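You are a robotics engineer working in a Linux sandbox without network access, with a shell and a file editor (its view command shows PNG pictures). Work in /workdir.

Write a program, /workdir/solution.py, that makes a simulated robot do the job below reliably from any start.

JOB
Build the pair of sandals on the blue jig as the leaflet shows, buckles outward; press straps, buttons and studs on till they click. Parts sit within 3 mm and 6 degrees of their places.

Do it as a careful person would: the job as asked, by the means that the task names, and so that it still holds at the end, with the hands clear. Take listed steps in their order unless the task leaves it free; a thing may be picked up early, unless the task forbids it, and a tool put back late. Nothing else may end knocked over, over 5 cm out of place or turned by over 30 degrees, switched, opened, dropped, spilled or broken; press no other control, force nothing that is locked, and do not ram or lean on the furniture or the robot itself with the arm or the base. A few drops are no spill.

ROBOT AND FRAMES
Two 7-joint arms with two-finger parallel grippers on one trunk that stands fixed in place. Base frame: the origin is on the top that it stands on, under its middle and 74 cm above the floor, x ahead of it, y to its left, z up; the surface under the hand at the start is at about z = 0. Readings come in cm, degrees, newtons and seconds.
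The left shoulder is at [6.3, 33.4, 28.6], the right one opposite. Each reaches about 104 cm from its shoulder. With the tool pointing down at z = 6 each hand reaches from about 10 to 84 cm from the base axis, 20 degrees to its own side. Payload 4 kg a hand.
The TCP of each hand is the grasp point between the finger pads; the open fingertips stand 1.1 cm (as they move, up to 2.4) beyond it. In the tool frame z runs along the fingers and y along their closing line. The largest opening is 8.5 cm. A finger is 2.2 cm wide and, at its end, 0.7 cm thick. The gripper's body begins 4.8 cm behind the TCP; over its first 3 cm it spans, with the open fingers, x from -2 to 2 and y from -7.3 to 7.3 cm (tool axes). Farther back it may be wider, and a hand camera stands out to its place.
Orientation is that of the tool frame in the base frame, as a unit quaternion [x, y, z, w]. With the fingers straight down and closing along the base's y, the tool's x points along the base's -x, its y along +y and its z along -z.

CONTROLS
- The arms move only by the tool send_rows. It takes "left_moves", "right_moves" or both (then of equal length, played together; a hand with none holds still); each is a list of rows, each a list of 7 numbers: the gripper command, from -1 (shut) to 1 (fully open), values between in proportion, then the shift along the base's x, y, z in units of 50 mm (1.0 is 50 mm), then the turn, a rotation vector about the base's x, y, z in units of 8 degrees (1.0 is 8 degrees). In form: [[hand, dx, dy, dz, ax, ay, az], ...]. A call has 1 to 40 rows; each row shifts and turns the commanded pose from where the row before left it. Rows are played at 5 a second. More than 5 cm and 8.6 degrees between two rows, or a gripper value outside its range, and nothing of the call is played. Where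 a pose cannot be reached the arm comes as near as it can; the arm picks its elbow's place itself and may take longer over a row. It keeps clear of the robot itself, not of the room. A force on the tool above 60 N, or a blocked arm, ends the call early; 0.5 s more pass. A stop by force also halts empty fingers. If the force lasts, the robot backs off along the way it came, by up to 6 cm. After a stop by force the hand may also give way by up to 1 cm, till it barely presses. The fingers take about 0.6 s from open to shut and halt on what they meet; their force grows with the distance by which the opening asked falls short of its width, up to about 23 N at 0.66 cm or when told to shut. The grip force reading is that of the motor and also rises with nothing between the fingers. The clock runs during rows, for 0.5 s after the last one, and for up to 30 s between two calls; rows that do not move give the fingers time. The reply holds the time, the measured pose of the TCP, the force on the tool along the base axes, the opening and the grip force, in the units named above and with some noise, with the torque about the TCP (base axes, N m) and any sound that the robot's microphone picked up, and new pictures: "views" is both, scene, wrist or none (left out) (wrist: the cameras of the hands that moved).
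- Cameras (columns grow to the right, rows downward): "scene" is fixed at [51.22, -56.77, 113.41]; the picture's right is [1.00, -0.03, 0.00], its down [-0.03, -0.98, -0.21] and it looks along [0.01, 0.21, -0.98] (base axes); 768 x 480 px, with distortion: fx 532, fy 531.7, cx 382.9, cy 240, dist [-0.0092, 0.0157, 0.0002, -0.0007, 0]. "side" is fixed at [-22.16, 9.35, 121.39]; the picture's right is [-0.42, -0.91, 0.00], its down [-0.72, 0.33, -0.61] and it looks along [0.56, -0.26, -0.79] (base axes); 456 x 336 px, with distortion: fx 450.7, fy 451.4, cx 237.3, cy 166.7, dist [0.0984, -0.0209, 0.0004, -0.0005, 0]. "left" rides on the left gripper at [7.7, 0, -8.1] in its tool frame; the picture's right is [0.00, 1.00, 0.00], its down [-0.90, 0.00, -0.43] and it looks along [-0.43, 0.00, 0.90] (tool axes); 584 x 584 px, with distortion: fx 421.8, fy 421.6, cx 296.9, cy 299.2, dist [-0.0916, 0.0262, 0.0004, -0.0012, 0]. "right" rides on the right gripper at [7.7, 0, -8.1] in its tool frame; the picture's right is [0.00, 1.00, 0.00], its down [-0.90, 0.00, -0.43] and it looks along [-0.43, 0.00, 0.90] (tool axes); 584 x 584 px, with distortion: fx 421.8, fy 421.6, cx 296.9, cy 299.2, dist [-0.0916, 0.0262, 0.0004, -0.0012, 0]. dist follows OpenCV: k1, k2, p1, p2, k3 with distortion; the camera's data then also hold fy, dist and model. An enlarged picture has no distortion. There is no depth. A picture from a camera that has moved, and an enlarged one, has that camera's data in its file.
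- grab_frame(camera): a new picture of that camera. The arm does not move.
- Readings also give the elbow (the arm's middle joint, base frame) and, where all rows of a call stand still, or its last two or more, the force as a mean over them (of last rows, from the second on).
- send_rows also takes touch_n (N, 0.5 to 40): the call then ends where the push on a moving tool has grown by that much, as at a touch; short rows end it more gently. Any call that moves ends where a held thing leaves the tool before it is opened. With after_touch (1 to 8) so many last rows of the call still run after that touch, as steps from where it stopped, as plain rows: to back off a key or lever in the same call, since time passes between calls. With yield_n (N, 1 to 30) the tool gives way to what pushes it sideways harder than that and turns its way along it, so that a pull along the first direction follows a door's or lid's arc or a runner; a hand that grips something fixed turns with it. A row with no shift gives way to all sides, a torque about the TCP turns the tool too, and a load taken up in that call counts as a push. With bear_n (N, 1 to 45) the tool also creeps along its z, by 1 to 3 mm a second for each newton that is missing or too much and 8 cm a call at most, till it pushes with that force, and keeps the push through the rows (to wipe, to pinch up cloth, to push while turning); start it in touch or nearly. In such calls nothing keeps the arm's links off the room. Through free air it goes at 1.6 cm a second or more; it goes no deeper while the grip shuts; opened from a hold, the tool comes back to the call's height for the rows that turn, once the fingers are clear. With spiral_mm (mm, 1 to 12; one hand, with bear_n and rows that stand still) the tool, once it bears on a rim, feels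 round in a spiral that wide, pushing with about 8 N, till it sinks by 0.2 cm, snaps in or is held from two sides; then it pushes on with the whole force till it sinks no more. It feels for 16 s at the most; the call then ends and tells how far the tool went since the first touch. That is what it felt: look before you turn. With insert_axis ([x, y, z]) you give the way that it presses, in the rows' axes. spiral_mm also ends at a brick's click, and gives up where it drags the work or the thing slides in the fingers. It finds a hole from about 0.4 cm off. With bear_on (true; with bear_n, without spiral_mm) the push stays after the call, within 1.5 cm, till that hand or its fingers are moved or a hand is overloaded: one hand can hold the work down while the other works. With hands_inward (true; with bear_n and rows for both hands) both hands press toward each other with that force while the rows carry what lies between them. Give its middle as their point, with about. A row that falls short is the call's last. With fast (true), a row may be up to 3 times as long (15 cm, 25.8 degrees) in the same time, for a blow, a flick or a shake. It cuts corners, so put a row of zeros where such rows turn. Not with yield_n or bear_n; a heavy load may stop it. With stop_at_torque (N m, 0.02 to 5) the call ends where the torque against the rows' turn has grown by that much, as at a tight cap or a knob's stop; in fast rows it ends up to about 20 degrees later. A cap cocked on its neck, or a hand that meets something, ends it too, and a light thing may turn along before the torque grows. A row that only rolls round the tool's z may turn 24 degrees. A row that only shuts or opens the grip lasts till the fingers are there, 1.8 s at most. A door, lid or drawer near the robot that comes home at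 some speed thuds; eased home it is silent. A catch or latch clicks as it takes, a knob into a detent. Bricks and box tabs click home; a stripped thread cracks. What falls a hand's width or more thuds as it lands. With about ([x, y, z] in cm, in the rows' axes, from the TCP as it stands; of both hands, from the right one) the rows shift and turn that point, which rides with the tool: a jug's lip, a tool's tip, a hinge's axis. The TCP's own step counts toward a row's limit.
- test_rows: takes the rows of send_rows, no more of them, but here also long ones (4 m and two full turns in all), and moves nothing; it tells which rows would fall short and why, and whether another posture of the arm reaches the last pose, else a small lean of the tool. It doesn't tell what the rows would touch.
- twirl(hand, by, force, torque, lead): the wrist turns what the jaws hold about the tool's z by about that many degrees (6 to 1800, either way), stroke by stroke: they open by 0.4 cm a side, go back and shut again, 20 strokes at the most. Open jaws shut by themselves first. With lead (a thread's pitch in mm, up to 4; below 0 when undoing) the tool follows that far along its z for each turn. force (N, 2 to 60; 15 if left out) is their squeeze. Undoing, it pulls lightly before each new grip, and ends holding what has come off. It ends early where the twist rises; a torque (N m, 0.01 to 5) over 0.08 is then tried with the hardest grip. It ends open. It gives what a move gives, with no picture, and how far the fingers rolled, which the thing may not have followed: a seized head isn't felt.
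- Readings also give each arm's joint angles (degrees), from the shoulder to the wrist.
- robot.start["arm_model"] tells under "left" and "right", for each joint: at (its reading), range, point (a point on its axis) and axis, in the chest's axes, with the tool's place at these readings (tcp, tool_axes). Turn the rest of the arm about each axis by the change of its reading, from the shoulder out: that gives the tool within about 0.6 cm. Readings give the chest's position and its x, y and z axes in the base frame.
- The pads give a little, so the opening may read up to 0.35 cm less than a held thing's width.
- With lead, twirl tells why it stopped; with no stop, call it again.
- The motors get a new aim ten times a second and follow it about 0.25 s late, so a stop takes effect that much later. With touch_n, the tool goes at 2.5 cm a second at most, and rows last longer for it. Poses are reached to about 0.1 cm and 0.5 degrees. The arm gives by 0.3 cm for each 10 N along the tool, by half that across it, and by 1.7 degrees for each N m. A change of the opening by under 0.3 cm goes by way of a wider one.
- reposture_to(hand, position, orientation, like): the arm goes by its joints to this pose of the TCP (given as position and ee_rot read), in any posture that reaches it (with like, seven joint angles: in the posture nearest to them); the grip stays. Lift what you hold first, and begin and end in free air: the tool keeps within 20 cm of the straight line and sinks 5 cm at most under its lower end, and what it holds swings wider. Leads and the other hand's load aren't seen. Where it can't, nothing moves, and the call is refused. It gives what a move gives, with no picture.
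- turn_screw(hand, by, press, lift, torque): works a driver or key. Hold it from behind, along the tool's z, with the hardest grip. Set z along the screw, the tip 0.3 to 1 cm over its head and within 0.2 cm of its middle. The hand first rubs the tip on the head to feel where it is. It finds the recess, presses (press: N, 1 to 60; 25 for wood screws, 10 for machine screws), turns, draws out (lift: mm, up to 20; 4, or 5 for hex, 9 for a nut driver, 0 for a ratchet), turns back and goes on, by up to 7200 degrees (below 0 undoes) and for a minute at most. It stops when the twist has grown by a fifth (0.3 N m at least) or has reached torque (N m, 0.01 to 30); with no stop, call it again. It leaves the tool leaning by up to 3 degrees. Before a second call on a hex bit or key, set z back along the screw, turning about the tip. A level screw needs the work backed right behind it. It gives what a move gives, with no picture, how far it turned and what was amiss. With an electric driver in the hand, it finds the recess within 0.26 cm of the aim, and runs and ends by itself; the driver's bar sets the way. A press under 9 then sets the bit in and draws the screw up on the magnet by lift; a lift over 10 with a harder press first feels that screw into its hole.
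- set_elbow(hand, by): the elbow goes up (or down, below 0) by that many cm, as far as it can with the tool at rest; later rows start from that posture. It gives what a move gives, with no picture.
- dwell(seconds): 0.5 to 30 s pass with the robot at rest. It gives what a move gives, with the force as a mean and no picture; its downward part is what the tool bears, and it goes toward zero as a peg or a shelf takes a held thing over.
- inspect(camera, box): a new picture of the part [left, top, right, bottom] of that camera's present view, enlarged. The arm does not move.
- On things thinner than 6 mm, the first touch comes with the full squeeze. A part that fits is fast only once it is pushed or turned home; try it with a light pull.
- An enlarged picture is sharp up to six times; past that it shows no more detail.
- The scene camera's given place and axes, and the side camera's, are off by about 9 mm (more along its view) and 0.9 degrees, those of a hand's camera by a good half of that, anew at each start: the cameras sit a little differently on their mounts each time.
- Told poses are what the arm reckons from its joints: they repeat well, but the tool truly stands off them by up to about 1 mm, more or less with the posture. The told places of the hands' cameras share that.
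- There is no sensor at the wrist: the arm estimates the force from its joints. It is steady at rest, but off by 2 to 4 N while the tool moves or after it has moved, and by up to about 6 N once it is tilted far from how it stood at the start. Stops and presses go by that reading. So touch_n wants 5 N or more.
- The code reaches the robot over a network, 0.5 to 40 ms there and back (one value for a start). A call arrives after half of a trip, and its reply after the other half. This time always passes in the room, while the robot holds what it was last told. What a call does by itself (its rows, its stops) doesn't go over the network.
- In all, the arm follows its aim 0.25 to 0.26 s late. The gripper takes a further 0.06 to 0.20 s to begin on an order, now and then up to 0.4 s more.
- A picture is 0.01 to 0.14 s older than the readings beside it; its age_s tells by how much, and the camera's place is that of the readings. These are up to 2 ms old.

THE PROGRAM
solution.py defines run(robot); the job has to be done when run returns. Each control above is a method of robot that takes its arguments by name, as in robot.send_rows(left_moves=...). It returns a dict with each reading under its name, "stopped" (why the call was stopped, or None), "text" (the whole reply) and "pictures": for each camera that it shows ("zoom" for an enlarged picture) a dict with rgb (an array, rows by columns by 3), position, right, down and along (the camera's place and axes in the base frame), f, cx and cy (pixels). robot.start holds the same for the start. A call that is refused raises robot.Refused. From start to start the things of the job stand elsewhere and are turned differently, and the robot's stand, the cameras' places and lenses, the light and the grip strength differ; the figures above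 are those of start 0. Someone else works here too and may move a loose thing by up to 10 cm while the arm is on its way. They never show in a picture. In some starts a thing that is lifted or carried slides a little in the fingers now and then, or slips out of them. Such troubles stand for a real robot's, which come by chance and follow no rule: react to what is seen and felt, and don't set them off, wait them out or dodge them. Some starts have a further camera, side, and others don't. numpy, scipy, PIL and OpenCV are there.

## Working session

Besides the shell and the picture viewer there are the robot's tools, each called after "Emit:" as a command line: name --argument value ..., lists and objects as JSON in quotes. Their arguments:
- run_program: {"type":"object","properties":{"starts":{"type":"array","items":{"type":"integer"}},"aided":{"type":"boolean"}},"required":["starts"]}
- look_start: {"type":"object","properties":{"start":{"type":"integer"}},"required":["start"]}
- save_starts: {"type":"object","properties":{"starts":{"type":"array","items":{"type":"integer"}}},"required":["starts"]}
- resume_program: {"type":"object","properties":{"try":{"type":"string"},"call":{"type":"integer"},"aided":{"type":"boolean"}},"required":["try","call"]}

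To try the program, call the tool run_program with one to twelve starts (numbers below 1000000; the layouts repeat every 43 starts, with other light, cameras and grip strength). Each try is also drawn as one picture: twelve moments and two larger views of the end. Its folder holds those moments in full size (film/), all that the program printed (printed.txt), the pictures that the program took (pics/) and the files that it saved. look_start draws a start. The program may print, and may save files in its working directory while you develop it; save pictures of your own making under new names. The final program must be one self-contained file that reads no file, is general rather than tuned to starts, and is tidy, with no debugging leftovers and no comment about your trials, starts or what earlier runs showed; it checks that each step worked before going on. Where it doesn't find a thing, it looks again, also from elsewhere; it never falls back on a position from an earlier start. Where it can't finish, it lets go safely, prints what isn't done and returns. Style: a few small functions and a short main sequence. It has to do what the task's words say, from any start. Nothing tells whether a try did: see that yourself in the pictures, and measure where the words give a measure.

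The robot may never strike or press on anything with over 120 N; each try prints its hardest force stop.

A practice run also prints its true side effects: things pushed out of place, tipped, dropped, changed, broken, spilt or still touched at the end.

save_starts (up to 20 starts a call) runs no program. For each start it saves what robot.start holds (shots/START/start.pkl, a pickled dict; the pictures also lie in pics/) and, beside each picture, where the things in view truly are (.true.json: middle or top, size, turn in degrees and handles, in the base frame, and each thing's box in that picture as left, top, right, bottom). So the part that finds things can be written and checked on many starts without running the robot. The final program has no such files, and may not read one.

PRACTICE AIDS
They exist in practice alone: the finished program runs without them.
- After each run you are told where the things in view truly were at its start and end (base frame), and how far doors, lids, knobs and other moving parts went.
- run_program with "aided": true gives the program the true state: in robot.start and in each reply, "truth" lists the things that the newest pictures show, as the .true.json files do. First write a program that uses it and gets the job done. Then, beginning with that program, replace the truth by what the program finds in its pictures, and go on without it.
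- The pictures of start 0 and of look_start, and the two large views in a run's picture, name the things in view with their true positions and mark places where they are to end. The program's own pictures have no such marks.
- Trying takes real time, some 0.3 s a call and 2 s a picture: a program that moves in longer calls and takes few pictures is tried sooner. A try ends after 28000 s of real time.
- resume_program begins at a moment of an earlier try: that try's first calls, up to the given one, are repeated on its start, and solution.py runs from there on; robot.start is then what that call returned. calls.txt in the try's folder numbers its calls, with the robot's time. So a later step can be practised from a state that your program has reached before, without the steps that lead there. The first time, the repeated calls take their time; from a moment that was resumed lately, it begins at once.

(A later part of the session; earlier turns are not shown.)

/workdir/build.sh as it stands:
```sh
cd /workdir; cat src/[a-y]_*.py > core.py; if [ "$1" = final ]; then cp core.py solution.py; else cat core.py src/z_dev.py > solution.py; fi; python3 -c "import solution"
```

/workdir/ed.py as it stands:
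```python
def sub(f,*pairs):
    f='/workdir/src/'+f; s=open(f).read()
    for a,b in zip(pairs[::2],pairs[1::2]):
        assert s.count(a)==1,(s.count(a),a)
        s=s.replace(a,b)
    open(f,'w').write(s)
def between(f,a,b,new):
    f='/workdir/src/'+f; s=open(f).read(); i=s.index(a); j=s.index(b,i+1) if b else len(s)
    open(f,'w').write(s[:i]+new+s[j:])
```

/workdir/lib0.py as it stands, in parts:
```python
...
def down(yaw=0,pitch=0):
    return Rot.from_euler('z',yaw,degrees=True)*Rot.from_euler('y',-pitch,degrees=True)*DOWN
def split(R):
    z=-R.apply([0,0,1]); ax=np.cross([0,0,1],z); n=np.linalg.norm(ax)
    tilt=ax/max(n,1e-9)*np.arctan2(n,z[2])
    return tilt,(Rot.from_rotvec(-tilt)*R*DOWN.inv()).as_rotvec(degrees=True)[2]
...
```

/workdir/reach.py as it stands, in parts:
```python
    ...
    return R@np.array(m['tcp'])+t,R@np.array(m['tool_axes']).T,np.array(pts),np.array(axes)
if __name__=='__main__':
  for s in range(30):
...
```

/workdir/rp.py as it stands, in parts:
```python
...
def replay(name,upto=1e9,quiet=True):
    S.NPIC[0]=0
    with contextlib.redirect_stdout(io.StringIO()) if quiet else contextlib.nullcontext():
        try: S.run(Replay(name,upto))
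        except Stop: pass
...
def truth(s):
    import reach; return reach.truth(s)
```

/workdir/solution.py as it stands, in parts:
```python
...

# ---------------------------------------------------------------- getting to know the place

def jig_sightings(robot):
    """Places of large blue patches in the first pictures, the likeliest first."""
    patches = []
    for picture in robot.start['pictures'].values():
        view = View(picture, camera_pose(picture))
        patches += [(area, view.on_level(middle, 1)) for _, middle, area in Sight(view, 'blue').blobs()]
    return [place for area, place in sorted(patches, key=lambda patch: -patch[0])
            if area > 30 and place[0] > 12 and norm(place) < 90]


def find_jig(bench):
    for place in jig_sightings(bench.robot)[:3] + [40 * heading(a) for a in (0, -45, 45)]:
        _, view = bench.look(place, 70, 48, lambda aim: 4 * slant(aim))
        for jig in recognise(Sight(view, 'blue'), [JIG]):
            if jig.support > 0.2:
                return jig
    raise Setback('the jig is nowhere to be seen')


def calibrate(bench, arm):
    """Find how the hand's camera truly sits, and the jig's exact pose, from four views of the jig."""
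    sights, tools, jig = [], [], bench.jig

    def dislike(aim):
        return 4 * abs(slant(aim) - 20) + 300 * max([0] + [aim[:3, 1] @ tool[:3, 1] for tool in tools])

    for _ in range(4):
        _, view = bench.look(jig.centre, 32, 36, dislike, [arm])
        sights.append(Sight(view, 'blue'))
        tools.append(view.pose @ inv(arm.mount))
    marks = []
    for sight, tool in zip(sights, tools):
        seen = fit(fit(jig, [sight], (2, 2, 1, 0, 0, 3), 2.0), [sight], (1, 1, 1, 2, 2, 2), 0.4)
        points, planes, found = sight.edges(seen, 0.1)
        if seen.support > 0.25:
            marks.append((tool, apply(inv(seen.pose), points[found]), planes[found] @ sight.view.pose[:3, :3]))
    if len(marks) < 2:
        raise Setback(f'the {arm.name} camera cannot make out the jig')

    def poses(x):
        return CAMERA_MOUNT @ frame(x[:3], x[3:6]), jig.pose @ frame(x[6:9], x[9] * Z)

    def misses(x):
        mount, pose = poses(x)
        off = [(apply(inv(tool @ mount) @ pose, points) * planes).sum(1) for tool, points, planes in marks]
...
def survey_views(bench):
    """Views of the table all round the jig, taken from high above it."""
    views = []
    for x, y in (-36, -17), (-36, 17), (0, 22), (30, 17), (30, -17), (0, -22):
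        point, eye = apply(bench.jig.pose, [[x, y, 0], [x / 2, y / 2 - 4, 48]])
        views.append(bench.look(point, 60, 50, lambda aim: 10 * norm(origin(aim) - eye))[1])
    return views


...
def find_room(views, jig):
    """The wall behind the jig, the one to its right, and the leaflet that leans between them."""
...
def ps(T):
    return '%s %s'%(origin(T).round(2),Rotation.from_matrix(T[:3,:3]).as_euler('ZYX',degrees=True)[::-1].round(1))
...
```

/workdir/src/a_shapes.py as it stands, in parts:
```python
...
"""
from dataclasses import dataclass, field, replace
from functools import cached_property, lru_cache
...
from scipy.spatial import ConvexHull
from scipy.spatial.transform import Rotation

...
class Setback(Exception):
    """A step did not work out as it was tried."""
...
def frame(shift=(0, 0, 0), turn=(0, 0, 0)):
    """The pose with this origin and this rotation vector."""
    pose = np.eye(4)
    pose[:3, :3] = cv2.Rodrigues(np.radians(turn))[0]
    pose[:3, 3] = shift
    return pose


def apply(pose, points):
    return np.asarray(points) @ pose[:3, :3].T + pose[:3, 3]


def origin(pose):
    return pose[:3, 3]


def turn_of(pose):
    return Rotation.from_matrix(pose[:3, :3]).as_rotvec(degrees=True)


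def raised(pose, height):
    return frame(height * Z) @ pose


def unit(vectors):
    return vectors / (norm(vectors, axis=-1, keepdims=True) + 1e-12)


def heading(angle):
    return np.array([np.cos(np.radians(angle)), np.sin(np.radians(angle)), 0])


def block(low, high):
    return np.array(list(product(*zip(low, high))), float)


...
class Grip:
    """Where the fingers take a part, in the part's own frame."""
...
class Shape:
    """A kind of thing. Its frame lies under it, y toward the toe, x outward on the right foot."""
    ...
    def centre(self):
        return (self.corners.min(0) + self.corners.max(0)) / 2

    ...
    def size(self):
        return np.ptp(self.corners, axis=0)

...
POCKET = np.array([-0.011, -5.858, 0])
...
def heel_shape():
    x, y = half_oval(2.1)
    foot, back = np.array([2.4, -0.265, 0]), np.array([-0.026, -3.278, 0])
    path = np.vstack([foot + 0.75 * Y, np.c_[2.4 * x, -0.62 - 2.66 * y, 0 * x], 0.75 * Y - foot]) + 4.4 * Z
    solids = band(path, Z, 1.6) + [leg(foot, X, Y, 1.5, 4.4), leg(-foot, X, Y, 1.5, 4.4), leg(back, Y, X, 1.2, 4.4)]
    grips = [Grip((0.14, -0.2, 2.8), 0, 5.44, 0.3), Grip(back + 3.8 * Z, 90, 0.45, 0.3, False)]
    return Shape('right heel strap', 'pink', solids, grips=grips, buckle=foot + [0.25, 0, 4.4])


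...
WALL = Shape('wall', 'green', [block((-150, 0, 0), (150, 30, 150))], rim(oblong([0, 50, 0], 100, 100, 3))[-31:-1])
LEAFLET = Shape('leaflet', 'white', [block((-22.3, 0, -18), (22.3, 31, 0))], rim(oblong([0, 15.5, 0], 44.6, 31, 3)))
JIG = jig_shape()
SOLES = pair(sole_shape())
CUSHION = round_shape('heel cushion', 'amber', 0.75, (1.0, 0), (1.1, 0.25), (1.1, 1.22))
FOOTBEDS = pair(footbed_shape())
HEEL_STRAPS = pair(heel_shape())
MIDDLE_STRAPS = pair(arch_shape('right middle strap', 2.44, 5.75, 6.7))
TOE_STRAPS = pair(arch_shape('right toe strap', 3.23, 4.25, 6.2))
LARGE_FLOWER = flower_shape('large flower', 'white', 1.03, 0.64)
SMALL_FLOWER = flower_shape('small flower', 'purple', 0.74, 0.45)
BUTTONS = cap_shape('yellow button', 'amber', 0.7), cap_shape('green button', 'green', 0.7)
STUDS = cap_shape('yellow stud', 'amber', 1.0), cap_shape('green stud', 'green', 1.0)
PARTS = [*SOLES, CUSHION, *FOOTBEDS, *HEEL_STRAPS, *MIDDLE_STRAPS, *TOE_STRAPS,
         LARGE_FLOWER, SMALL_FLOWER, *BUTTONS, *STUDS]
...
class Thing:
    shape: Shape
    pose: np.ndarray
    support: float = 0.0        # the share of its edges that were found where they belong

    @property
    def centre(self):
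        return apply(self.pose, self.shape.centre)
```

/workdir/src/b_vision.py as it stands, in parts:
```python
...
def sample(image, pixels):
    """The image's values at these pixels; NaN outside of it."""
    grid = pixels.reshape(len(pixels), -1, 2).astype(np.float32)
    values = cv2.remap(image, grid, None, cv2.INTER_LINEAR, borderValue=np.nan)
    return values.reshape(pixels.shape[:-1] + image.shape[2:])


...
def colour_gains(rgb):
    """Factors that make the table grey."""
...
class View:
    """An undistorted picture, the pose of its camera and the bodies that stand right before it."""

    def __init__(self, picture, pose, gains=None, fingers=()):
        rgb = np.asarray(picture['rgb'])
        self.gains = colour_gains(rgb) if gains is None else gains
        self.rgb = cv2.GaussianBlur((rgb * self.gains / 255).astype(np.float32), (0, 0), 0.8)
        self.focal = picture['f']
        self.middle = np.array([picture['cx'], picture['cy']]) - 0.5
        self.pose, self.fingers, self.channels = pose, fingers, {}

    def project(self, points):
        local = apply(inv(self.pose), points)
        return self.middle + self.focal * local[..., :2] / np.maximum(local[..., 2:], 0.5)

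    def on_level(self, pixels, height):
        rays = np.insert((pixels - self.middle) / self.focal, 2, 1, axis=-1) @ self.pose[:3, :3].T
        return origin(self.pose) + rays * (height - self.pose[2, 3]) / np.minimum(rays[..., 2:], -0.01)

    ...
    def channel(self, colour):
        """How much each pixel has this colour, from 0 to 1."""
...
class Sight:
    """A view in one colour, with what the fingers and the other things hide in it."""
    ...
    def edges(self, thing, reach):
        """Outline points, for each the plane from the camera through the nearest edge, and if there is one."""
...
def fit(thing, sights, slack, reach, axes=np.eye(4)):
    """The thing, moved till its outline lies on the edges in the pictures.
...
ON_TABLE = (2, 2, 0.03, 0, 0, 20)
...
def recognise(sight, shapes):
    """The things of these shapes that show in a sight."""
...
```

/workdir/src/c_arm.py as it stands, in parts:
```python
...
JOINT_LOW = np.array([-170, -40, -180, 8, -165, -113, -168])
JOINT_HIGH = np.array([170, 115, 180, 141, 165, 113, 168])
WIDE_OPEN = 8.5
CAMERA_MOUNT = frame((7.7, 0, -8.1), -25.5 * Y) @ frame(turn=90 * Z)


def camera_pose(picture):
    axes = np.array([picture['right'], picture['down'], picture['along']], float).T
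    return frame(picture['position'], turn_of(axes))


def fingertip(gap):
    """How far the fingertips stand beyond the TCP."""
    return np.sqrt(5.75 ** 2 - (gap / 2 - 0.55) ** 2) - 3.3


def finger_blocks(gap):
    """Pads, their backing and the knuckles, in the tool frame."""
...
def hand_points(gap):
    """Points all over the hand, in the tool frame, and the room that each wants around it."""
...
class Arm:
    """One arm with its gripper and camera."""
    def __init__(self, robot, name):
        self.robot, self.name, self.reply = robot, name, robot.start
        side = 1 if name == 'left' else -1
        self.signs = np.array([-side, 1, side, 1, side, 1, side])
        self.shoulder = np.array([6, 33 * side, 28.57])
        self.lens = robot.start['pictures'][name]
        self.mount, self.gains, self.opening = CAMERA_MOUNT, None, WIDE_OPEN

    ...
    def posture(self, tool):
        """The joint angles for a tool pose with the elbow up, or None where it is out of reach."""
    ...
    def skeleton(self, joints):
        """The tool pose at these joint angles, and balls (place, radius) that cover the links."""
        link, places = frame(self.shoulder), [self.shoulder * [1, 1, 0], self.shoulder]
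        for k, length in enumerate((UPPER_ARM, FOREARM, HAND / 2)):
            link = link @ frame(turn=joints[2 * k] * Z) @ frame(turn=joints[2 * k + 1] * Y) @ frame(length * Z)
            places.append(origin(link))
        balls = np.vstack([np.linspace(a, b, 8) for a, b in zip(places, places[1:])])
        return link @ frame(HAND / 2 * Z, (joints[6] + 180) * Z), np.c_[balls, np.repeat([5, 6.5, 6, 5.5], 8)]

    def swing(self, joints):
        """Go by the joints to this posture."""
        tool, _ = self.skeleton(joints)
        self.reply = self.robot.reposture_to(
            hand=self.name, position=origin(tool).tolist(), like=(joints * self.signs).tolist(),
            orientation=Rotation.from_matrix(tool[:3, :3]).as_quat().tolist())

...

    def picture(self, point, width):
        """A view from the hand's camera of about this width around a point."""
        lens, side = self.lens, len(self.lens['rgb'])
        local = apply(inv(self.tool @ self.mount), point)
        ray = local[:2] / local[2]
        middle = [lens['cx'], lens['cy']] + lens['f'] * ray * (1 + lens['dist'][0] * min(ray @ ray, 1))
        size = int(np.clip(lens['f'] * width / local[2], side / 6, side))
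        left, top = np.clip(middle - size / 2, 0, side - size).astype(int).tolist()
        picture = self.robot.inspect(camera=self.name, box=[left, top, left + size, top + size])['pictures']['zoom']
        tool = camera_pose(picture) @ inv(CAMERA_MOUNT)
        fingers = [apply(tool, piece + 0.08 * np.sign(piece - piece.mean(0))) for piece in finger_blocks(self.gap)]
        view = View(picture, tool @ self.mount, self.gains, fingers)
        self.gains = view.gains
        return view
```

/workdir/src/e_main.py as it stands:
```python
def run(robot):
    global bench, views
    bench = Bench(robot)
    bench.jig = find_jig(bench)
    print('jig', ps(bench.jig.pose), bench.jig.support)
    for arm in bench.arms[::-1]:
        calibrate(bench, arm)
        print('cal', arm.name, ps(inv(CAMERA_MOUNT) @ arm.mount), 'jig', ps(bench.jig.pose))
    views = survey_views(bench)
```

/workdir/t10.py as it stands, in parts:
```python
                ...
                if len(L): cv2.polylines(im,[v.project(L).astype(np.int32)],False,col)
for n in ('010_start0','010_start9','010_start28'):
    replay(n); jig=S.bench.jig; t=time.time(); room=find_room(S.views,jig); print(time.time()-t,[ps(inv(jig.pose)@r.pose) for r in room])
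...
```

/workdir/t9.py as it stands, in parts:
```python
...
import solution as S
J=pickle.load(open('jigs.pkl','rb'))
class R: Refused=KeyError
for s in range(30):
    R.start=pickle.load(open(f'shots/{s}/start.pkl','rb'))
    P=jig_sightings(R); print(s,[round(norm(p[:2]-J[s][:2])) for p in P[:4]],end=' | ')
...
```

View /workdir/v/m.png

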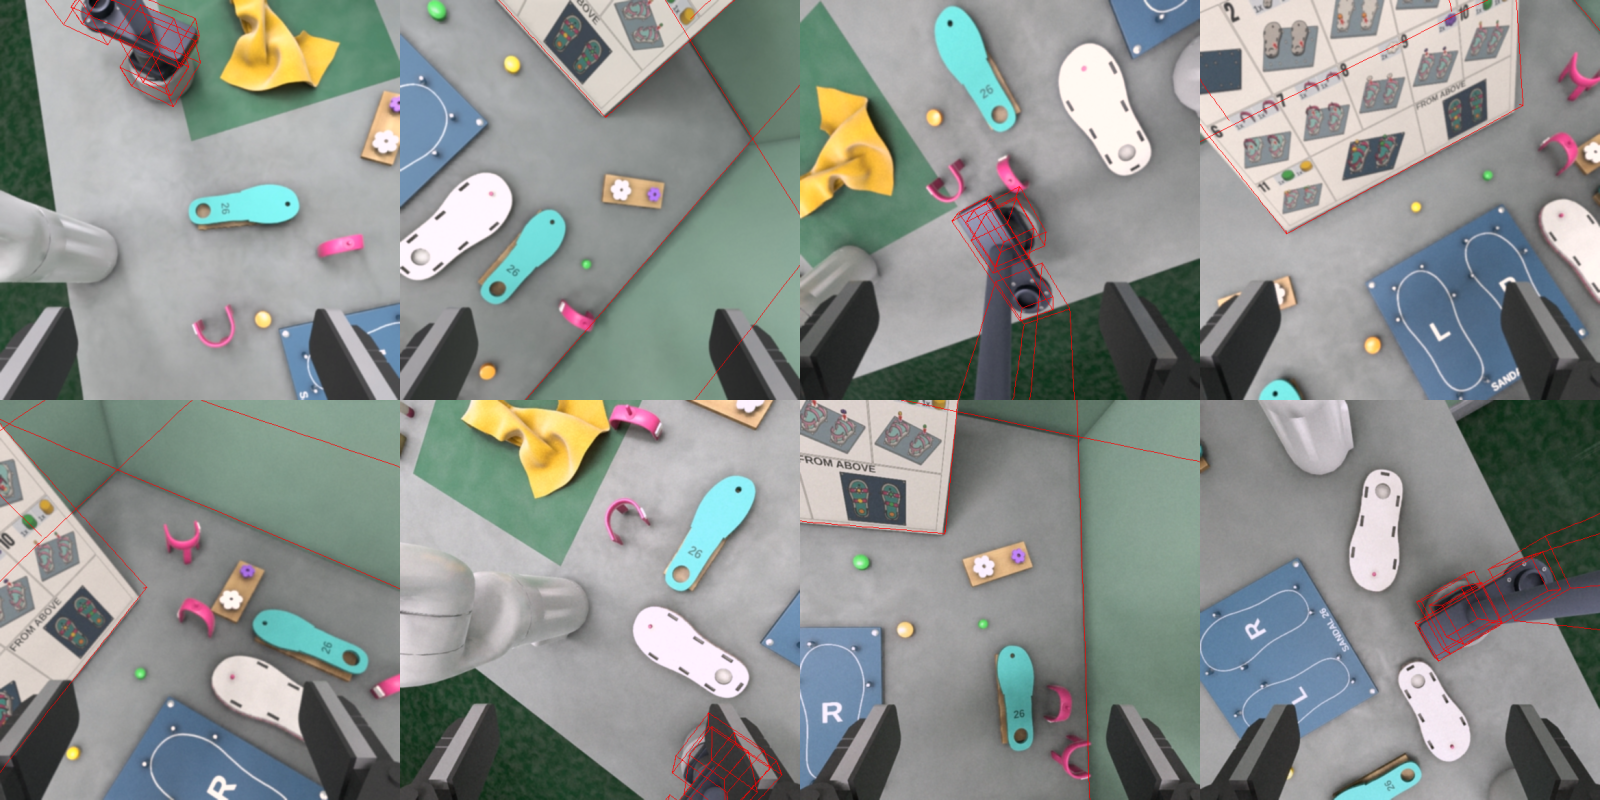

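```bash
cd /workdir; cat > t11.py <<'E'
from rp import *
replay('010_start9'); v=S.views[0]; print(v.on_level(np.array([196,250])*1.46,12.5),[v.on_level(np.array([193,399])*1.46,z) for z in(20,25,30)])
replay('010_start28'); v=S.views[5]; print([v.on_level(np.array([399,192])*1.46,z) for z in(20,25,30)])
replay('010_start0'); v=S.views[0]; print([v.on_level(np.array([122,0])*1.46,z) for z in(15,20,25,30)])
E
python3 t11.py
cd src
python3 - <<'E'
s=open('d_bench.py').read()
i=s.index('# ---------------------------------------------------------------- getting to know')
open('e_know.py','w').write(s[i:])
E
rm e_main.py
cat > d_bench.py <<'E'
# ---------------------------------------------------------------- the workbench

POLE = [Thing(Shape('camera pole', 'black', [block(low, high)]), np.eye(4)) for low, high in (
    ((-4.3, -4.3, 0), (4.3, 4.3, 5)), ((-3, -3, 0), (3, 3, 10)),
    ((-11, -2.7, 9), (7.2, 2.7, 12)), ((-3, -2, 12), (2, 2, 100)))]
REST = np.array([0, 0, 0, 62, 0, 110, 0])
CARRY_HEIGHT = 10.5


def room_around(balls, things):
    """How far the balls (place, radius) stay from the boxes round the things."""
    if len(things) == 0 or len(balls) == 0:
        return np.inf
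    inverse = inv(np.array([thing.pose for thing in things]))
    centres, sizes = np.array([[thing.shape.centre, thing.shape.size] for thing in things]).transpose(1, 0, 2)
    local = balls[:, :3] @ inverse[:, :3, :3].transpose(0, 2, 1) + (inverse[:, :3, 3] - centres)[:, None]
    return (norm(np.maximum(abs(local) - sizes[:, None] / 2, 0), axis=2) - balls[:, 3]).min()


def balls_of(thing):
    corners = thing.shape.corners
    return np.insert(apply(thing.pose, corners[::len(corners) // 80 + 1]), 3, 0.3, axis=1)


def strain(joints):
    """A cost that grows near the joints' limits, with the elbow drawn back and with the wrist straight."""
    spare = np.minimum(joints - JOINT_LOW, JOINT_HIGH - joints)
    return 3 * (np.maximum(12 - spare, 0).sum() + max(-joints[1], 0) + max(15 - abs(joints[5]), 0))


def slant(pose):
    """How far a pose's z axis leans from straight down."""
    return np.degrees(np.arccos(np.clip(-pose[2, 2], -1, 1)))


class Bench:
    """Both arms and all that is known to stand around them."""

    def __init__(self, robot):
        self.robot = robot
        self.arms = [Arm(robot, 'left'), Arm(robot, 'right')]
        self.fixtures, self.rests, self.loose, self.mounted = list(POLE), [], [], []
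        self.jig = None

    def things(self, *without):
        return [thing for thing in self.rests + self.loose + self.mounted if thing not in without]

    def sight(self, view, thing, *extra):
        """What the view shows of one thing among the others."""
        return Sight(view, thing.shape.colour, POLE[:3] + self.things(thing) + list(extra))

    def other(self, arm):
        return self.arms[arm is self.arms[0]]

    def parked(self, arm):
        """The raised posture in which an arm waits, turned aside if the jig lies before it."""
        before_it = self.jig is not None and abs(self.jig.centre[1] - arm.shoulder[1]) < 18
        swing = np.sign(arm.shoulder[1]) * (50 if before_it else -12)
        return np.r_[swing, REST[1:6], np.clip(arm.joints[6], -150, 150)]

    def clearance(self, arm, joints, gap=WIDE_OPEN, load=None, ignore=()):
        """The least room that the arm, with a load in its tool frame, has to spare in a posture."""
        tool, links = arm.skeleton(joints)
        hand = hand_points(round(gap, 1))
        hand = np.c_[apply(tool, hand[:, :3]), hand[:, 3]]
        if load:
            hand = np.vstack([hand, balls_of(Thing(load.shape, tool @ load.pose))])
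        balls = np.vstack([hand, links[12:]])
        near = [t for t in self.things(*ignore) if norm(t.centre - origin(tool)) < 18 + norm(t.shape.size) / 2]
        idle = self.other(arm).skeleton(self.parked(self.other(arm)))[1]
        return min(room_around(balls, self.fixtures), room_around(balls[balls[:, 2] < 12] + [0, 0, 0.3, 0], near),
                   (cdist(balls[:, :3], idle[:, :3]) - idle[:, 3] - balls[:, 3:]).min(),
                   cdist(hand[:, :3], links[:12, :3]).min() - 5.5, balls[balls[:, 3] > 0.5, 2].min() - 0.8)

    def route(self, arm, goal):
        """Postures that lead to the goal, with the arm drawn up as far as things in the way demand."""
        routes = []
        for share in (0, 0.2, 0.5, 1):
            drawn = [q + share * (REST - q) * [0, 1, 1, 1, 1, 1, 0] for q in (arm.joints, goal)]
            for stops in ([[goal]] if share == 0 else [[np.mean(drawn, axis=0), goal], [*drawn, goal]]):
                way = np.vstack([np.linspace(a, b, 10) for a, b in zip([arm.joints] + stops, stops)])
                rooms = [self.clearance(arm, joints, arm.gap, arm.load) for joints in way]
                if min(rooms) > 0.9 * min(1.5, rooms[0], rooms[-1]) - 0.1:
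                    return stops
                routes.append((min(rooms), stops))
        room, stops = max(routes, key=lambda entry: entry[0])
        if room < 0:
            raise Setback(f'the {arm.name} arm has no free way')
        return stops

    def travel(self, arm, joints):
        """Take the arm through free air to a posture, with the other arm out of the way."""
        self.park(self.other(arm))
        for stop in self.route(arm, joints):
            arm.swing(stop)

    def park(self, arm):
        if abs(arm.joints - self.parked(arm)).max() > 20:
            for stop in self.route(arm, self.parked(arm)):
                arm.swing(stop)

    def effort(self, arm, joints):
        """The cost of going to a posture from where the arms are."""
        idle = self.other(arm)
        return abs(joints - arm.joints).max() + abs(idle.joints - self.parked(idle)).max() + strain(joints)

    def look(self, point, width, distance, dislike, arms=None):
        """Go and look at a point. dislike rates an aim: a pose at the camera with z toward the point."""
        options = []
        for lean, bearing, roll in product((5, 20, 35, 50), range(0, 360, 30), range(0, 360, 30)):
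            aim = frame(point, lean * heading(bearing)) @ frame(distance * Z, 180 * heading(roll / 2))
            for arm in arms or self.arms:
                joints = arm.posture(aim @ frame(turn=17 * Y) @ frame(-origin(arm.mount)))
                if joints is not None:
                    options.append((dislike(aim) + self.effort(arm, joints), arm, joints, origin(aim)))
        columns = np.vstack([arm.skeleton(REST)[1][:12, :3] for arm in self.arms])
        for _, arm, joints, eye in sorted(options, key=lambda option: option[0])[:300]:
            ray = np.linspace(point, eye, 20)[2:]
            in_view = room_around(np.insert(ray, 3, 1.5, axis=1), self.fixtures) > 0 and cdist(ray, columns).min() > 6.5
            if in_view and self.clearance(arm, joints) > 2.5:
                with suppress(Setback):
                    self.travel(arm, joints)
                    return arm.picture(point, width)
        raise Setback('there is no place to look from')


E
cd ..
python3 - <<'E'
from ed import *
sub('a_shapes.py',"from dataclasses","from contextlib import suppress\nfrom dataclasses","from scipy.spatial.transform","from scipy.spatial.distance import cdist\nfrom scipy.spatial.transform",
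"""    grips = [Grip((0.14, -0.2, 2.8), 0, 5.44, 0.3), Grip(back + 3.8 * Z, 90, 0.45, 0.3, False)]
""","""    grips = [Grip((0.14, -0.2, 2.8), 0, 5.44, 0.3)]
    grips += [Grip(path[k] - 0.6 * Z, 10 - 10 * k, 0.5, 0.3, False) for k in (6, 8, 10, 12, 14, 19)]
""")
sub('b_vision.py',"def __init__(self, picture, pose, gains=None, fingers=()):","def __init__(self, picture, arm=None):",
"""        self.gains = colour_gains(rgb) if gains is None else gains
""","""        self.gains = arm.gains if arm and arm.gains is not None else colour_gains(rgb)
""",
"""        self.pose, self.fingers, self.channels = pose, fingers, {}
""","""        axes = np.array([picture['right'], picture['down'], picture['along']], float).T
        self.tool = frame(picture['position'], turn_of(axes)) @ inv(CAMERA_MOUNT)
        self.fingers = [apply(self.tool, piece) for piece in finger_blocks(arm.gap)] if arm else []
        self.arm, self.channels = arm, {}

    @property
    def pose(self):
        return self.tool @ (self.arm.mount if self.arm else CAMERA_MOUNT)
""",
'''"""An undistorted picture, the pose of its camera and the bodies that stand right before it."""''','''"""An undistorted picture, the pose of its camera and the fingers that stand before it."""''',
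"HUES = ","CAMERA_MOUNT = frame((7.7, 0, -8.1), -25.5 * Y) @ frame(turn=90 * Z)\nHUES = ")
between('c_arm.py',"CAMERA_MOUNT = ","def fingertip","\n\n")
sub('c_arm.py',"self.mount, self.gains, self.opening = CAMERA_MOUNT, None, WIDE_OPEN","self.mount, self.gains = CAMERA_MOUNT, None\n        self.opening, self.load = WIDE_OPEN, None",
"""        balls = np.vstack([np.linspace(a, b, 8) for a, b in zip(places, places[1:])])
""","""        balls = np.vstack([np.linspace(a, b, 8) for a, b in zip(places, places[1:])])
""","[5, 6.5, 6, 5.5]","[5, 6.5, 6, 5]")
between('c_arm.py',"    def swing(","    def picture",'''    def swing(self, joints, halvings=1):
        """Go by the joints to this posture."""
        tool, _ = self.skeleton(joints)
        try:
            self.reply = self.robot.reposture_to(
                hand=self.name, position=origin(tool).tolist(), like=(joints * self.signs).tolist(),
                orientation=Rotation.from_matrix(tool[:3, :3]).as_quat().tolist())
        except self.robot.Refused as refusal:
            if halvings == 0:
                raise Setback(f'the {self.name} arm finds no way') from refusal
            for stop in (self.joints + joints) / 2, joints:
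                self.swing(stop, halvings - 1)

    def send(self, steps, **options):
        """Play rows of shift and turn; True if they all ran."""
        rows = [[2 * self.opening / WIDE_OPEN - 1, *(step / [5, 5, 5, 8, 8, 8])] for step in np.array(steps, float)]
        self.reply = self.robot.send_rows(**{f'{self.name}_moves': np.array(rows).tolist()}, **options)
        return not self.reply['stopped']

    def slide(self, *goals, pace=1.5, **options):
        """Go straight from one tool pose to the next, by at most pace cm a row."""
        steps = []
        for start, goal in zip((self.tool, *goals), goals):
            way = np.r_[origin(goal) - origin(start), turn_of(goal @ inv(start))]
            count = min(int(max(norm(way[:3]) / pace, norm(way[3:]) / 4)) + 1, 39 // len(goals))
            steps += [way / count] * count
        return self.send(steps + [np.zeros(6)], **options)

    def open_to(self, opening):
        self.opening = min(opening, WIDE_OPEN)
        self.send(np.zeros((2, 6)))

''')
between('c_arm.py',"        picture = self.robot.inspect",None,'''        reply = self.robot.inspect(camera=self.name, box=[left, top, left + size, top + size])
        view = View(reply['pictures']['zoom'], self)
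        self.gains = view.gains
        return view


''')
sub('e_know.py',"View(picture, camera_pose(picture))","View(picture)","_, view = bench.look(place","view = bench.look(place",
"norm(origin(aim) - eye))[1])","norm(origin(aim) - eye)))")
between('e_know.py',"    sights, tools, jig","    if len(marks) < 2",'''    jig, views, marks = bench.jig, [], []

    def dislike(aim):
        return 4 * abs(slant(aim) - 20) + 300 * max([0] + [aim[:3, 1] @ view.tool[:3, 1] for view in views])

    for _ in range(4):
        views.append(bench.look(jig.centre, 30, 32, dislike, [arm]))
        sight = Sight(views[-1], 'blue')
        seen = fit(fit(jig, [sight], (2, 2, 1, 0, 0, 3), 2.0), [sight], (1, 1, 1, 2, 2, 2), 0.4)
        points, planes, found = sight.edges(seen, 0.1)
        if seen.support > 0.25:
            marks.append((sight.view.tool, apply(inv(seen.pose), points[found]), planes[found] @ sight.view.pose[:3, :3]))
''')
open('src/e_know.py','a').write('''def plausible(bench, thing):
    """Whether a part could lie there: near the jig, before the walls and not in the leaflet's place."""
    x, y, _ = apply(inv(bench.jig.pose), thing.centre)
    behind = [apply(inv(fixture.pose), thing.centre) for fixture in bench.fixtures if fixture.shape is WALL]
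    return (abs(x) < 62 and abs(y) < 46 and all(place[1] < 0 for place in behind)
            and room_around(np.r_[thing.centre, 0.3][None], bench.fixtures) > 0)


def take_stock(bench, view, colours):
    """Add the parts that a view shows to the loose ones; of two in one place, the better fit stays."""
    for colour in colours:
        sight = Sight(view, colour, POLE[:3] + bench.mounted)
        for thing in recognise(sight, [shape for shape in PARTS if shape.colour == colour]):
            rivals = [other for other in bench.loose if other.shape.colour == colour
                      and norm((other.centre - thing.centre)[:2]) < min(3.5, 1 + thing.shape.size[0] / 2)]
            if thing.support > max([0.3] + [rival.support for rival in rivals]) and plausible(bench, thing):
                bench.loose = [other for other in bench.loose if other not in rivals] + [thing]


def get_to_know(bench):
    """Find the jig, the room and the loose parts, and calibrate both hands' cameras."""
    bench.jig = find_jig(bench)
    bench.mounted.append(bench.jig)
    views = survey_views(bench)
    bench.fixtures += find_room(views, bench.jig)
    for arm in sorted(bench.arms, key=lambda arm: arm is not views[-1].arm):
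        calibrate(bench, arm)
    for view in views:
        take_stock(bench, view, sorted({shape.colour for shape in PARTS}))


def face_buckle(bench, thing, view):
    """Turn an arched strap round if its buckle is on the other leg, which takes a view of one leg from outside."""
    across = thing.pose[:3, 0]

    def sideways(camera):
        return unit(origin(camera) - thing.centre) @ across

    if abs(sideways(view.pose)) < 0.3:
        view = bench.look(thing.centre, 12, 28, lambda aim: 1500 * max(0.5 - abs(sideways(aim)), 0))
        thing.pose = fit(thing, [bench.sight(view, thing)], ON_TABLE, 0.6).pose
    side = np.sign(sideways(view.pose))
    spot = thing.shape.buckle * [side, side, 1] + block((0, -0.25, -0.15), (0, 0.25, 0.15))
    bare = np.nanmedian(sample(view.channel('pink'), view.project(apply(thing.pose, spot)))) > 0.4
    if bare == (side > 0):
        thing.pose = thing.pose @ frame(turn=180 * Z)


def examine(bench, guess):
    """Look closely at what was seen from afar, and return what is there now."""
    arched = guess.shape in MIDDLE_STRAPS + TOE_STRAPS

    def dislike(aim):
        return 5 * abs(slant(aim) - 30) + 600 * arched * max(0.42 - abs(aim[:3, 2] @ guess.pose[:3, 0]), 0)

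    try:
        view = bench.look(guess.centre, norm(guess.shape.size) + 5, 28, dislike)
    finally:
        bench.loose.remove(guess)
    shapes = [shape for shape in PARTS if shape.colour == guess.shape.colour]
    found = [thing for thing in recognise(bench.sight(view, guess), shapes) if thing.support > 0.6 and plausible(bench, thing)]
    if not found:
        return None
    thing = min(found, key=lambda thing: norm(thing.centre - guess.centre))
    thing.examined = True
    bench.loose.append(thing)
    if thing.shape in MIDDLE_STRAPS + TOE_STRAPS:
        face_buckle(bench, thing, view)
    return thing


def search_round(bench, place, colour):
    take_stock(bench, bench.look(place, 44, 42, lambda aim: 3 * slant(aim)), [colour])


def locate(bench, shapes):
    """A loose part of one of these shapes, freshly measured."""
    colours = {shape.colour for shape in shapes}
    for _ in range(12):
        guesses = [t for t in bench.loose if t.shape in shapes or t.shape.colour in colours and not t.examined]
        if not guesses:
            for view in survey_views(bench):
                take_stock(bench, view, colours)
            continue
        guess = max(guesses, key=lambda t: (t.shape in shapes, t.support))
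        thing = examine(bench, guess)
        if thing is None:
            search_round(bench, guess.centre, guess.shape.colour)
        elif thing.shape in shapes:
            return thing
    raise Setback('the part is nowhere to be seen')


''')
sub('a_shapes.py',"where they belong\n","where they belong\n    examined: bool = False\n")
E
cat > src/f_plan.py <<'E'
# ---------------------------------------------------------------- planning a carry

@dataclass(eq=False)
class Seat:
    """The place where a part belongs."""
    shape: Shape
    base: 'Seat'            # the seat of what it is mounted on; None on the table
    offset: np.ndarray      # its pose on that
    entry: float = 0.0      # how far above the seat it first meets what guides it
    floor: float = 0.0      # how high the surface around it stands above its underside
    clicks: bool = False
    thing: Thing = None     # the part, once it is there

    @property
    def pose(self):
        return self.base.thing.pose @ self.offset if self.base else self.offset

    @property
    def beneath(self):
        return [self.base.thing] + self.base.beneath if self.base else []


@dataclass
class Reach:
    """One end of a carry: the tool's pose at the part, and the one above it where free air begins."""
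    arm: Arm
    grip: Grip
    hold: np.ndarray        # the tool in the part's frame
    low: np.ndarray
    high: np.ndarray
    joints: np.ndarray
    cost: float


def holds(grip):
    """The tool poses, in the part's frame, for a grip: either way round, and tilted about the closing line."""
    for flip, tilt in product((-90, 90), (0, 10, -10, 20, -20, 30, -30, 42, -42)):
        hold = frame(grip.point, (grip.angle + flip) * Z) @ frame(turn=(180 + tilt) * Y)
        to_corner = (0.85 - grip.span) * np.clip(tilt / 20, -1, 1)
        yield hold @ frame((to_corner, 0, grip.span * abs(hold[2, 0]) - fingertip(grip.width)))


def lowest_tip(tool, gap):
    return apply(tool, np.vstack(finger_blocks(gap)))[:, 2].min()


def underside(thing):
    return apply(thing.pose, thing.shape.corners)[:, 2].min()


def reach_for(bench, arm, part, grip, hold, lift, ignore):
    """How the arm gets to a part in this hold and away with it, straight up at first; None if it cannot."""
    low, load = part.pose @ hold, Thing(part.shape, inv(hold))
    joints = arm.posture(low)
    if joints is None or slant(low) > 50:
        return None
    room = bench.clearance(arm, joints, min(grip.width + 1.2, WIDE_OPEN), ignore=ignore)
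    start = raised(low, lift)
    back = low[:3, 2] / low[2, 2] * max(CARRY_HEIGHT - underside(part) - lift, 1.5)
    for drift in (0, 6 * unit(part.centre * [1, 1, 0]), -back * [1, 1, 0]) if room > -0.1 else ():
        way = [arm.posture(frame(share * (back + drift)) @ start) for share in (0.25, 0.6, 1)]
        if all(posture is not None for posture in way):
            rooms = [room] + [bench.clearance(arm, posture, grip.width, load, ignore) for posture in way]
            rooms.append(bench.clearance(arm, way[-1], ignore=ignore) - 0.3)
            if min(rooms) > -0.1:
                cost = 5 * slant(low) + strain(joints) + strain(way[-1]) + 150 * max(1.2 - min(rooms), 0) ** 2
                return Reach(arm, grip, hold, low, frame(back + drift) @ start, way[-1], cost)
    return None


def pick_ups(bench, part, ignore, mounting):
    """All the ways to pick a part up as it lies."""
    on_rest = len(part.shape.levels) > 1 and abs(underside(part) - part.shape.levels[0]) < 0.3
    floor = underside(part) - 0.7 * on_rest
    for grip in part.shape.grips:
        for hold in holds(grip) if grip.mounts or not mounting else ():
            lack = max(floor + 0.15 - lowest_tip(part.pose @ hold, grip.width), 0)
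            hold = inv(part.pose) @ raised(part.pose @ hold, lack)
            for arm in bench.arms if lack < 0.2 else ():
                if reach := reach_for(bench, arm, part, grip, hold, 1.0, ignore):
                    yield reach


def set_downs(bench, pick, seat, ignore):
    """All the ways to put a part that is held like this into a seat."""
    for spin in np.arange(0, 360, seat.shape.period):
        part = Thing(seat.shape, seat.pose @ frame(turn=spin * Z))
        short = max(underside(part) + seat.floor - lowest_tip(part.pose @ pick.hold, pick.grip.width), 0)
        if short < (0.1 if seat.clicks else 0.35 if seat.base else 0.7):
            if reach := reach_for(bench, pick.arm, part, pick.grip, pick.hold, seat.entry + 1, ignore + seat.beneath):
                yield replace(reach, cost=reach.cost + 200 * short + abs(reach.joints - pick.joints).max() / 3)


def best_carry(bench, picks, seat, ignore):
    """The cheapest pair of pick-up and set-down, as cost, pick-up and set-down."""
    best = np.inf, None, None
    for pick in sorted(picks, key=lambda reach: reach.cost):
        if pick.cost + 5 * slant(seat.pose @ pick.hold) + 15 < best[0]:
            for put in set_downs(bench, pick, seat, ignore):
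                best = min(best, (pick.cost + put.cost, pick, put), key=lambda carry: carry[0])
    return best


def free_spots(bench, part):
    """Places on the table near the jig with room for the part, the roomiest first."""
    grid = apply(bench.jig.pose, list(product(range(-36, 37, 3), range(-33, 25, 3), [0])))
    around = bench.things(part) + bench.fixtures
    rooms = np.array([room_around(np.r_[spot + Z, norm(part.shape.size[:2]) / 2][None], around) for spot in grid])
    away = cdist(grid[:, :2], [arm.shoulder[:2] for arm in bench.arms])
    merit = np.where(rooms > 1.2, np.minimum(rooms, 5) - np.maximum(abs(away - 46) - 16, 0).min(1), -np.inf)
    for _ in range(12):
        if np.isfinite(merit.max()):
            spot = grid[merit.argmax()]
            merit[norm(grid - spot, axis=1) < 10] = -np.inf
            yield spot


def plan_carry(bench, part, seat):
    """Pick-up, set-down and seat of the next carry: home if that can be, or else to a handier spot."""
    ignore = [part] + [rest for rest in bench.rests if norm(rest.centre - part.centre) < 3]
    picks = [replace(pick, cost=pick.cost + bench.effort(pick.arm, pick.joints) / 3)
             for pick in pick_ups(bench, part, ignore, False)]
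    best = (*best_carry(bench, [pick for pick in picks if pick.grip.mounts], seat, ignore), seat)
    picks = sorted(picks, key=lambda reach: reach.cost)[:4]
    for spot, yaw in product(free_spots(bench, part), range(0, part.shape.period, 60)) if best[0] > 700 else ():
        stop = Seat(part.shape, None, frame(spot, turn_of(seat.pose)[2] * Z) @ frame(turn=yaw * Z))
        cost, pick, put = best_carry(bench, picks, stop, ignore)
        if cost + 350 < best[0]:
            onward = best_carry(bench, pick_ups(bench, Thing(part.shape, stop.pose), [part], True), seat, [part])[0]
            best = min(best, (cost + 350 + onward, pick, put, stop), key=lambda carry: carry[0])
            if onward < 200:
                break
    if best[1] is None:
        raise Setback(f'neither hand can bring the {part.shape.name} to its place')
    return best[1:]


E
cat > src/g_work.py <<'E'
# ---------------------------------------------------------------- handling the parts

IN_HAND = (0.4, 0.05, 0.15, 1, 6, 1.5)


def pick_up(bench, part, reach):
    """Look once more from above the part, grip it and lift it."""
    arm = reach.arm
    bench.travel(arm, reach.joints)
    seen = fit(part, [bench.sight(arm.picture(part.centre, norm(part.shape.size) + 2), part)], ON_TABLE, 0.6)
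    if seen.support < 0.55:
        raise Setback(f'the {part.shape.name} is no longer where it was')
    part.pose = seen.pose
    low = part.pose @ reach.hold
    arm.opening = min(reach.grip.width + 1.2, WIDE_OPEN)
    if arm.slide(raised(low, 1), low, touch_n=10):
        arm.open_to(0)
    if abs(arm.gap - reach.grip.width + 0.1) > 0.45:
        let_go(arm, reach)
        raise Setback(f'the fingers missed the {part.shape.name}')
    bench.loose.remove(part)
    arm.load = Thing(part.shape, inv(arm.tool) @ part.pose)
    arm.slide(raised(low, 1), reach.high)


def let_go(arm, reach, lift=1.0):
    arm.open_to(reach.grip.width + 1.0)
    arm.load = None
    arm.slide(raised(arm.tool, lift), reach.high)
    arm.open_to(WIDE_OPEN)


def check_load(bench, arm, grip):
    """Measure how the part sits in the fingers; returns the view."""
    held = Thing(arm.load.shape, arm.tool @ arm.load.pose)
    if arm.gap < 0.6 * grip.width - 0.2:
        raise Setback(f'the {held.shape.name} slipped out')
    view = arm.picture(held.centre - 1.5 * Z, norm(held.shape.size) + 5)
    seen = fit(held, [bench.sight(view, held)], IN_HAND, 0.4, view.tool)
    print('  load', ps(inv(arm.load.pose) @ inv(view.tool) @ seen.pose), round(seen.support, 2))
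    if seen.support > 0.4:
        arm.load.pose = inv(view.tool) @ seen.pose
    return view


def put_down(bench, reach, seat):
    arm = reach.arm
    spin = inv(seat.pose) @ reach.low @ inv(reach.hold)
    bench.travel(arm, reach.joints)
    check_load(bench, arm, reach.grip)
    arm.slide(raised(seat.pose @ spin @ inv(arm.load.pose), seat.entry + 0.7), pace=1)
    view = check_load(bench, arm, reach.grip)
    goal = seat.pose
    if seat.base:
        base, held = seat.base.thing, Thing(seat.shape, view.tool @ arm.load.pose)
        seen = fit(base, [bench.sight(view, base, held)], (0.2, 0.2, 0.05, 0.2, 0.2, 0.7), 0.35)
        print('  base', ps(inv(base.pose) @ seen.pose), round(seen.support, 2))
        if seen.support > 0.4:
            goal = seen.pose @ seat.offset
    home = goal @ spin @ inv(arm.load.pose)
    arm.slide(raised(home, seat.entry + 0.3), pace=0.3)
    print('  hover err', ps(inv(home) @ arm.tool))
    arm.slide(raised(home, -1.0 if seat.clicks else -0.2), pace=0.15, touch_n=30 if seat.clicks else 8)
    print('  seat err', ps(inv(home) @ arm.tool))
    let_go(arm, replace(reach, high=raised(reach.high, max(0, 5 - reach.high[2, 3] + home[2, 3]))), seat.entry + 1)
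    thing = Thing(seat.shape, goal @ spin)
    view = arm.picture(thing.centre, norm(thing.shape.size) + 4)
    seen = fit(thing, [bench.sight(view, thing)], (0.3, 0.3, 0.1, 2, 2, 5), 0.5)
    print('  placed', ps(inv(thing.pose) @ seen.pose), round(seen.support, 2))
    if seat.base:
        seat.thing = seen
        bench.mounted.append(seen)
    else:
        bench.loose.append(replace(seen, support=2))


def seats_of(jig, side):
    """The seats of the left (0) or right (1) sandal, in the leaflet's order."""
    def at(x, y, z):
        return frame((x if side else -x, y, z))

    sole = Seat(SOLES[side], Seat(JIG, None, jig.pose, thing=jig), at(6.15, 0.33, 0.9), 1.2)
    middle = Seat(MIDDLE_STRAPS[side], sole, at(0.068, -0.695, 0.8), 1.0, 1.0, True)
    toe = Seat(TOE_STRAPS[side], sole, at(0.047, 4.07, 0.8), 1.0, 1.0, True)
    return [sole,
            Seat(CUSHION, sole, at(*POCKET[:2], 1.15), 0.65, 0.65),
            Seat(FOOTBEDS[side], sole, at(0, 0, 1.8), 0.6),
            Seat(HEEL_STRAPS[side], sole, at(-0.01, -5.065, 0.8), 1.0, 1.0, True),
            middle, toe,
            Seat(LARGE_FLOWER, toe, at(0, 0, 4.5), 1.7),
            Seat(SMALL_FLOWER, toe, at(0, 0, 5.0), 1.2),
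            Seat(BUTTONS[side], toe, at(0, 0, 5.5), 0.7, clicks=True),
            Seat(STUDS[side], middle, at(0, 0, 6.0), 0.7, clicks=True)]


def do_step(bench, seats):
    for _ in range(6):
        empty = [seat for seat in seats if seat.thing is None]
        if not empty:
            return
        try:
            part = locate(bench, [seat.shape for seat in empty])
            seat = min((s for s in empty if s.shape is part.shape), key=lambda s: norm(origin(s.pose) - part.centre))
            pick, put, seat = plan_carry(bench, part, seat)
            print('PLAN', part.shape.name, ps(part.pose), round(part.support, 2), pick.arm.name, 'tilt', round(slant(pick.low)), 'cost', round(pick.cost), round(put.cost), 'home' if seat.base else 'RELAY')
            pick_up(bench, part, pick)
            put_down(bench, put, seat)
        except Setback as setback:
            print('!', setback)
            for arm in bench.arms:
                if arm.load:
                    raise


def run(robot):
    global bench
    bench = Bench(robot)
    get_to_know(bench)
    for thing in bench.loose:
        print(thing.shape.name, ps(thing.pose), round(thing.support, 2))
    for seats in zip(seats_of(bench.jig, 0), seats_of(bench.jig, 1)):
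        do_step(bench, seats)
    for arm in bench.arms:
        bench.park(arm)
E
cat > sim.py <<'E'
"""kinematic stand-in for the robot: renders the models, to shake out plain bugs and test the planner"""
import sys,time,pickle,json
import solution as S
from solution import *
from reach import truth
J=pickle.load(open('jigs.pkl','rb'))
NAME={s.name:s for s in PARTS}
def parts(s):
    out=[]
    for t in truth(s):
        n=t['name'].replace('sandal ','').replace('flower button','yellow button').replace('strap stud','yellow stud'); sh=NAME[n]
        T=frame([*t['centre'][:2],sh.levels[0]],t['yaw']*Z) if 'yaw' in t else None
        if T is None: T=frame([*t['centre'][:2],sh.levels[0]],[v for k,v in t.items() if 'turn' in k][0]*Z)
        c=sh.centre*[1,1,0]+(0 if sh.buckle is None else .14*np.sign(sh.buckle[0])*X)
        out.append(Thing(sh,T@frame(-c),1))
    return out
def bench_of(s):
    class R: Refused=KeyError; start=pickle.load(open(f'shots/{s}/start.pkl','rb'))
    b=Bench(R); b.jig=Thing(JIG,frame([*J[s][:2],0],J[s][2]*Z)); b.mounted=[b.jig]; F=b.jig.pose
    b.fixtures+=[Thing(WALL,F@frame(45.5*Y)),Thing(WALL,F@frame(turn=-90*Z)@frame(45.5*Y)),Thing(LEAFLET,F@frame([2,25,0],50*X))]
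    b.loose=parts(s); return b
if __name__=='__main__':
  for s in map(int,sys.argv[1:]):
    b=bench_of(s); out=[]; t0=time.time()
    for seats in zip(seats_of(b.jig,0),seats_of(b.jig,1)):
        for seat in seats:
            c=[t for t in b.loose if t.shape is seat.shape]
            if c:
                part=min(c,key=lambda t:norm(t.centre-origin(seat.pose))); nm=''.join(w[:2] for w in part.shape.name.split()); t=time.time()
                try:
                    pick,put,st=plan_carry(b,part,seat)
                    if st.base is None or pick.cost+put.cost>330: out.append('%s %s t%d c%d+%d%s'%(nm,pick.arm.name[0],slant(pick.low)+.5,pick.cost,put.cost,'' if st.base else ' RELAY'))
                except Setback: out.append(nm+' FAIL %s'%part.centre[:2])
                if time.time()-t>8: out[-1:]=[''.join(out[-1:])+' (%ds)'%(time.time()-t)]
                b.loose.remove(part)
            seat.thing=Thing(seat.shape,seat.pose); b.mounted.append(seat.thing)
    print(s,'%ds'%(time.time()-t0),'; '.join(out),flush=True)
E
sh build.sh; python3 sim.py 0 9 & python3 sim.py 20 28 5; wait
```

```text
[ 1.14 -0.57 12.5 ] [array([-15.81,   8.68,  20.  ]), array([-10.22,   4.11,  25.  ]), array([-4.64, -0.45, 30.  ])]
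[array([-9.91,  2.83, 20.  ]), array([-6.51,  1.15, 25.  ]), array([-3.1 , -0.54, 30.  ])]
[array([-1.21, -0.86, 15.  ]), array([ 3.78, -4.32, 20.  ]), array([ 8.76, -7.77, 25.  ]), array([ 13.75, -11.23,  30.  ])]
20 9s riso l t30 c281+163
0 12s lafl r t20 c179+221 RELAY; smfl r t42 c382+429 RELAY
28 12s riso l t30 c195+168; rifo r t20 c171+166; ritost r t42 c370+347 RELAY
9 12s riso r t20 c252+139; rifo r t20 c160+199; lemist r t42 c442+232 RELAY; smfl r t10 c73+369
5 11s lemist l t20 c300+334; smfl r t10 c92+326
```

```bash
cd /workdir; python3 - <<'E'
from ed import *
sub('f_plan.py','''
    @property
    def beneath(self):
        return [self.base.thing] + self.base.beneath if self.base else []
''','','''    for spin in np.arange(0, 360, seat.shape.period):
''','''    if seat.base:
        level = seat.pose[2, 3] + seat.floor + 0.7
        ignore = ignore + [seat.base.thing] + [t for t in bench.mounted if t.pose[2, 3] + t.shape.size[2] < level]
    for spin in np.arange(0, 360, seat.shape.period):
''',"ignore + seat.beneath","ignore")
E
sh build.sh
```

```text
(no output)
```

Emit:
run_program --starts '[20]'

```text
start 20: the program ran to its end; ended at 1116 s after 639 calls; force stops 0; side effects: none; picture: runs/011_start20/film.png
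truly, at the start (base frame, cm): left sandal sole middle [18.5, 13.7, 1.2], turned -61.0 degrees; left footbed middle [21.3, 26.7, 2.0], turned -95.0 degrees; heel cushion middle [54.7, -5.4, 0.6], turned 5.0 degrees; large flower middle [38.2, 28.7, 2.0], turned -122.0 degrees; small flower middle [41.4, 33.7, 2.0], turned -122.0 degrees; right sandal sole middle [11.6, -6.5, 1.2], turned -171.0 degrees; right footbed middle [29.8, -33.9, 2.0], turned -83.0 degrees; heel cushion middle [29.8, -43.1, 0.6], turned -171.0 degrees; large flower middle [43.8, -35.2, 2.0], turned -63.0 degrees; small flower middle [46.5, -40.5, 2.0], turned -63.0 degrees; left toe strap middle [44.7, 19.7, 3.1], turned 150.0 degrees; left middle strap middle [57.0, 39.8, 3.4], turned 49.0 degrees; left heel strap middle [17.9, 35.8, 2.6], turned -147.0 degrees; flower button middle [51.7, 27.3, 0.6], turned -139.0 degrees; strap stud middle [48.2, -1.9, 0.6], turned 154.0 degrees; right toe strap middle [48.3, -20.7, 3.1], turned -91.0 degrees
truly, at the end (base frame, cm): left sandal sole middle [33.7, 3.7, 2.2], turned -90.0 degrees; left footbed middle [33.8, 3.8, 3.0], turned -90.0 degrees; heel cushion middle [27.8, -8.8, 2.7], turned -57.0 degrees; large flower middle [37.8, 3.8, 6.4], turned -151.0 degrees; small flower middle [41.4, 1.4, 3.8], turned -139.0 degrees; right sandal sole middle [33.6, -8.8, 2.2], turned -91.0 degrees; right footbed middle [33.6, -8.9, 3.0], turned -91.0 degrees; heel cushion middle [27.9, 3.8, 2.9], turned 156.0 degrees; large flower middle [37.8, -8.9, 6.4], turned -30.0 degrees; small flower middle [33.3, -8.6, 4.4], turned 29.0 degrees; left toe strap middle [37.8, 3.9, 4.7], turned -90.0 degrees; left middle strap middle [33.0, 3.9, 5.0], turned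 -90.0 degrees; left heel strap middle [17.9, 35.8, 2.6], turned -147.0 degrees; flower button middle [37.9, 3.7, 7.7], turned -140.0 degrees; strap stud middle [32.4, -2.3, 1.6], turned -94.0 degrees; right toe strap middle [37.7, -9.0, 4.7], turned -90.0 degrees
! the part is nowhere to be seen
! the part is nowhere to be seen
! the part is nowhere to be seen
! the part is nowhere to be seen
! the part is nowhere to be seen
! the part is nowhere to be seen
! the small flower is no longer where it was
END sim 1116 real 1515 cpu 173 pics 251
```

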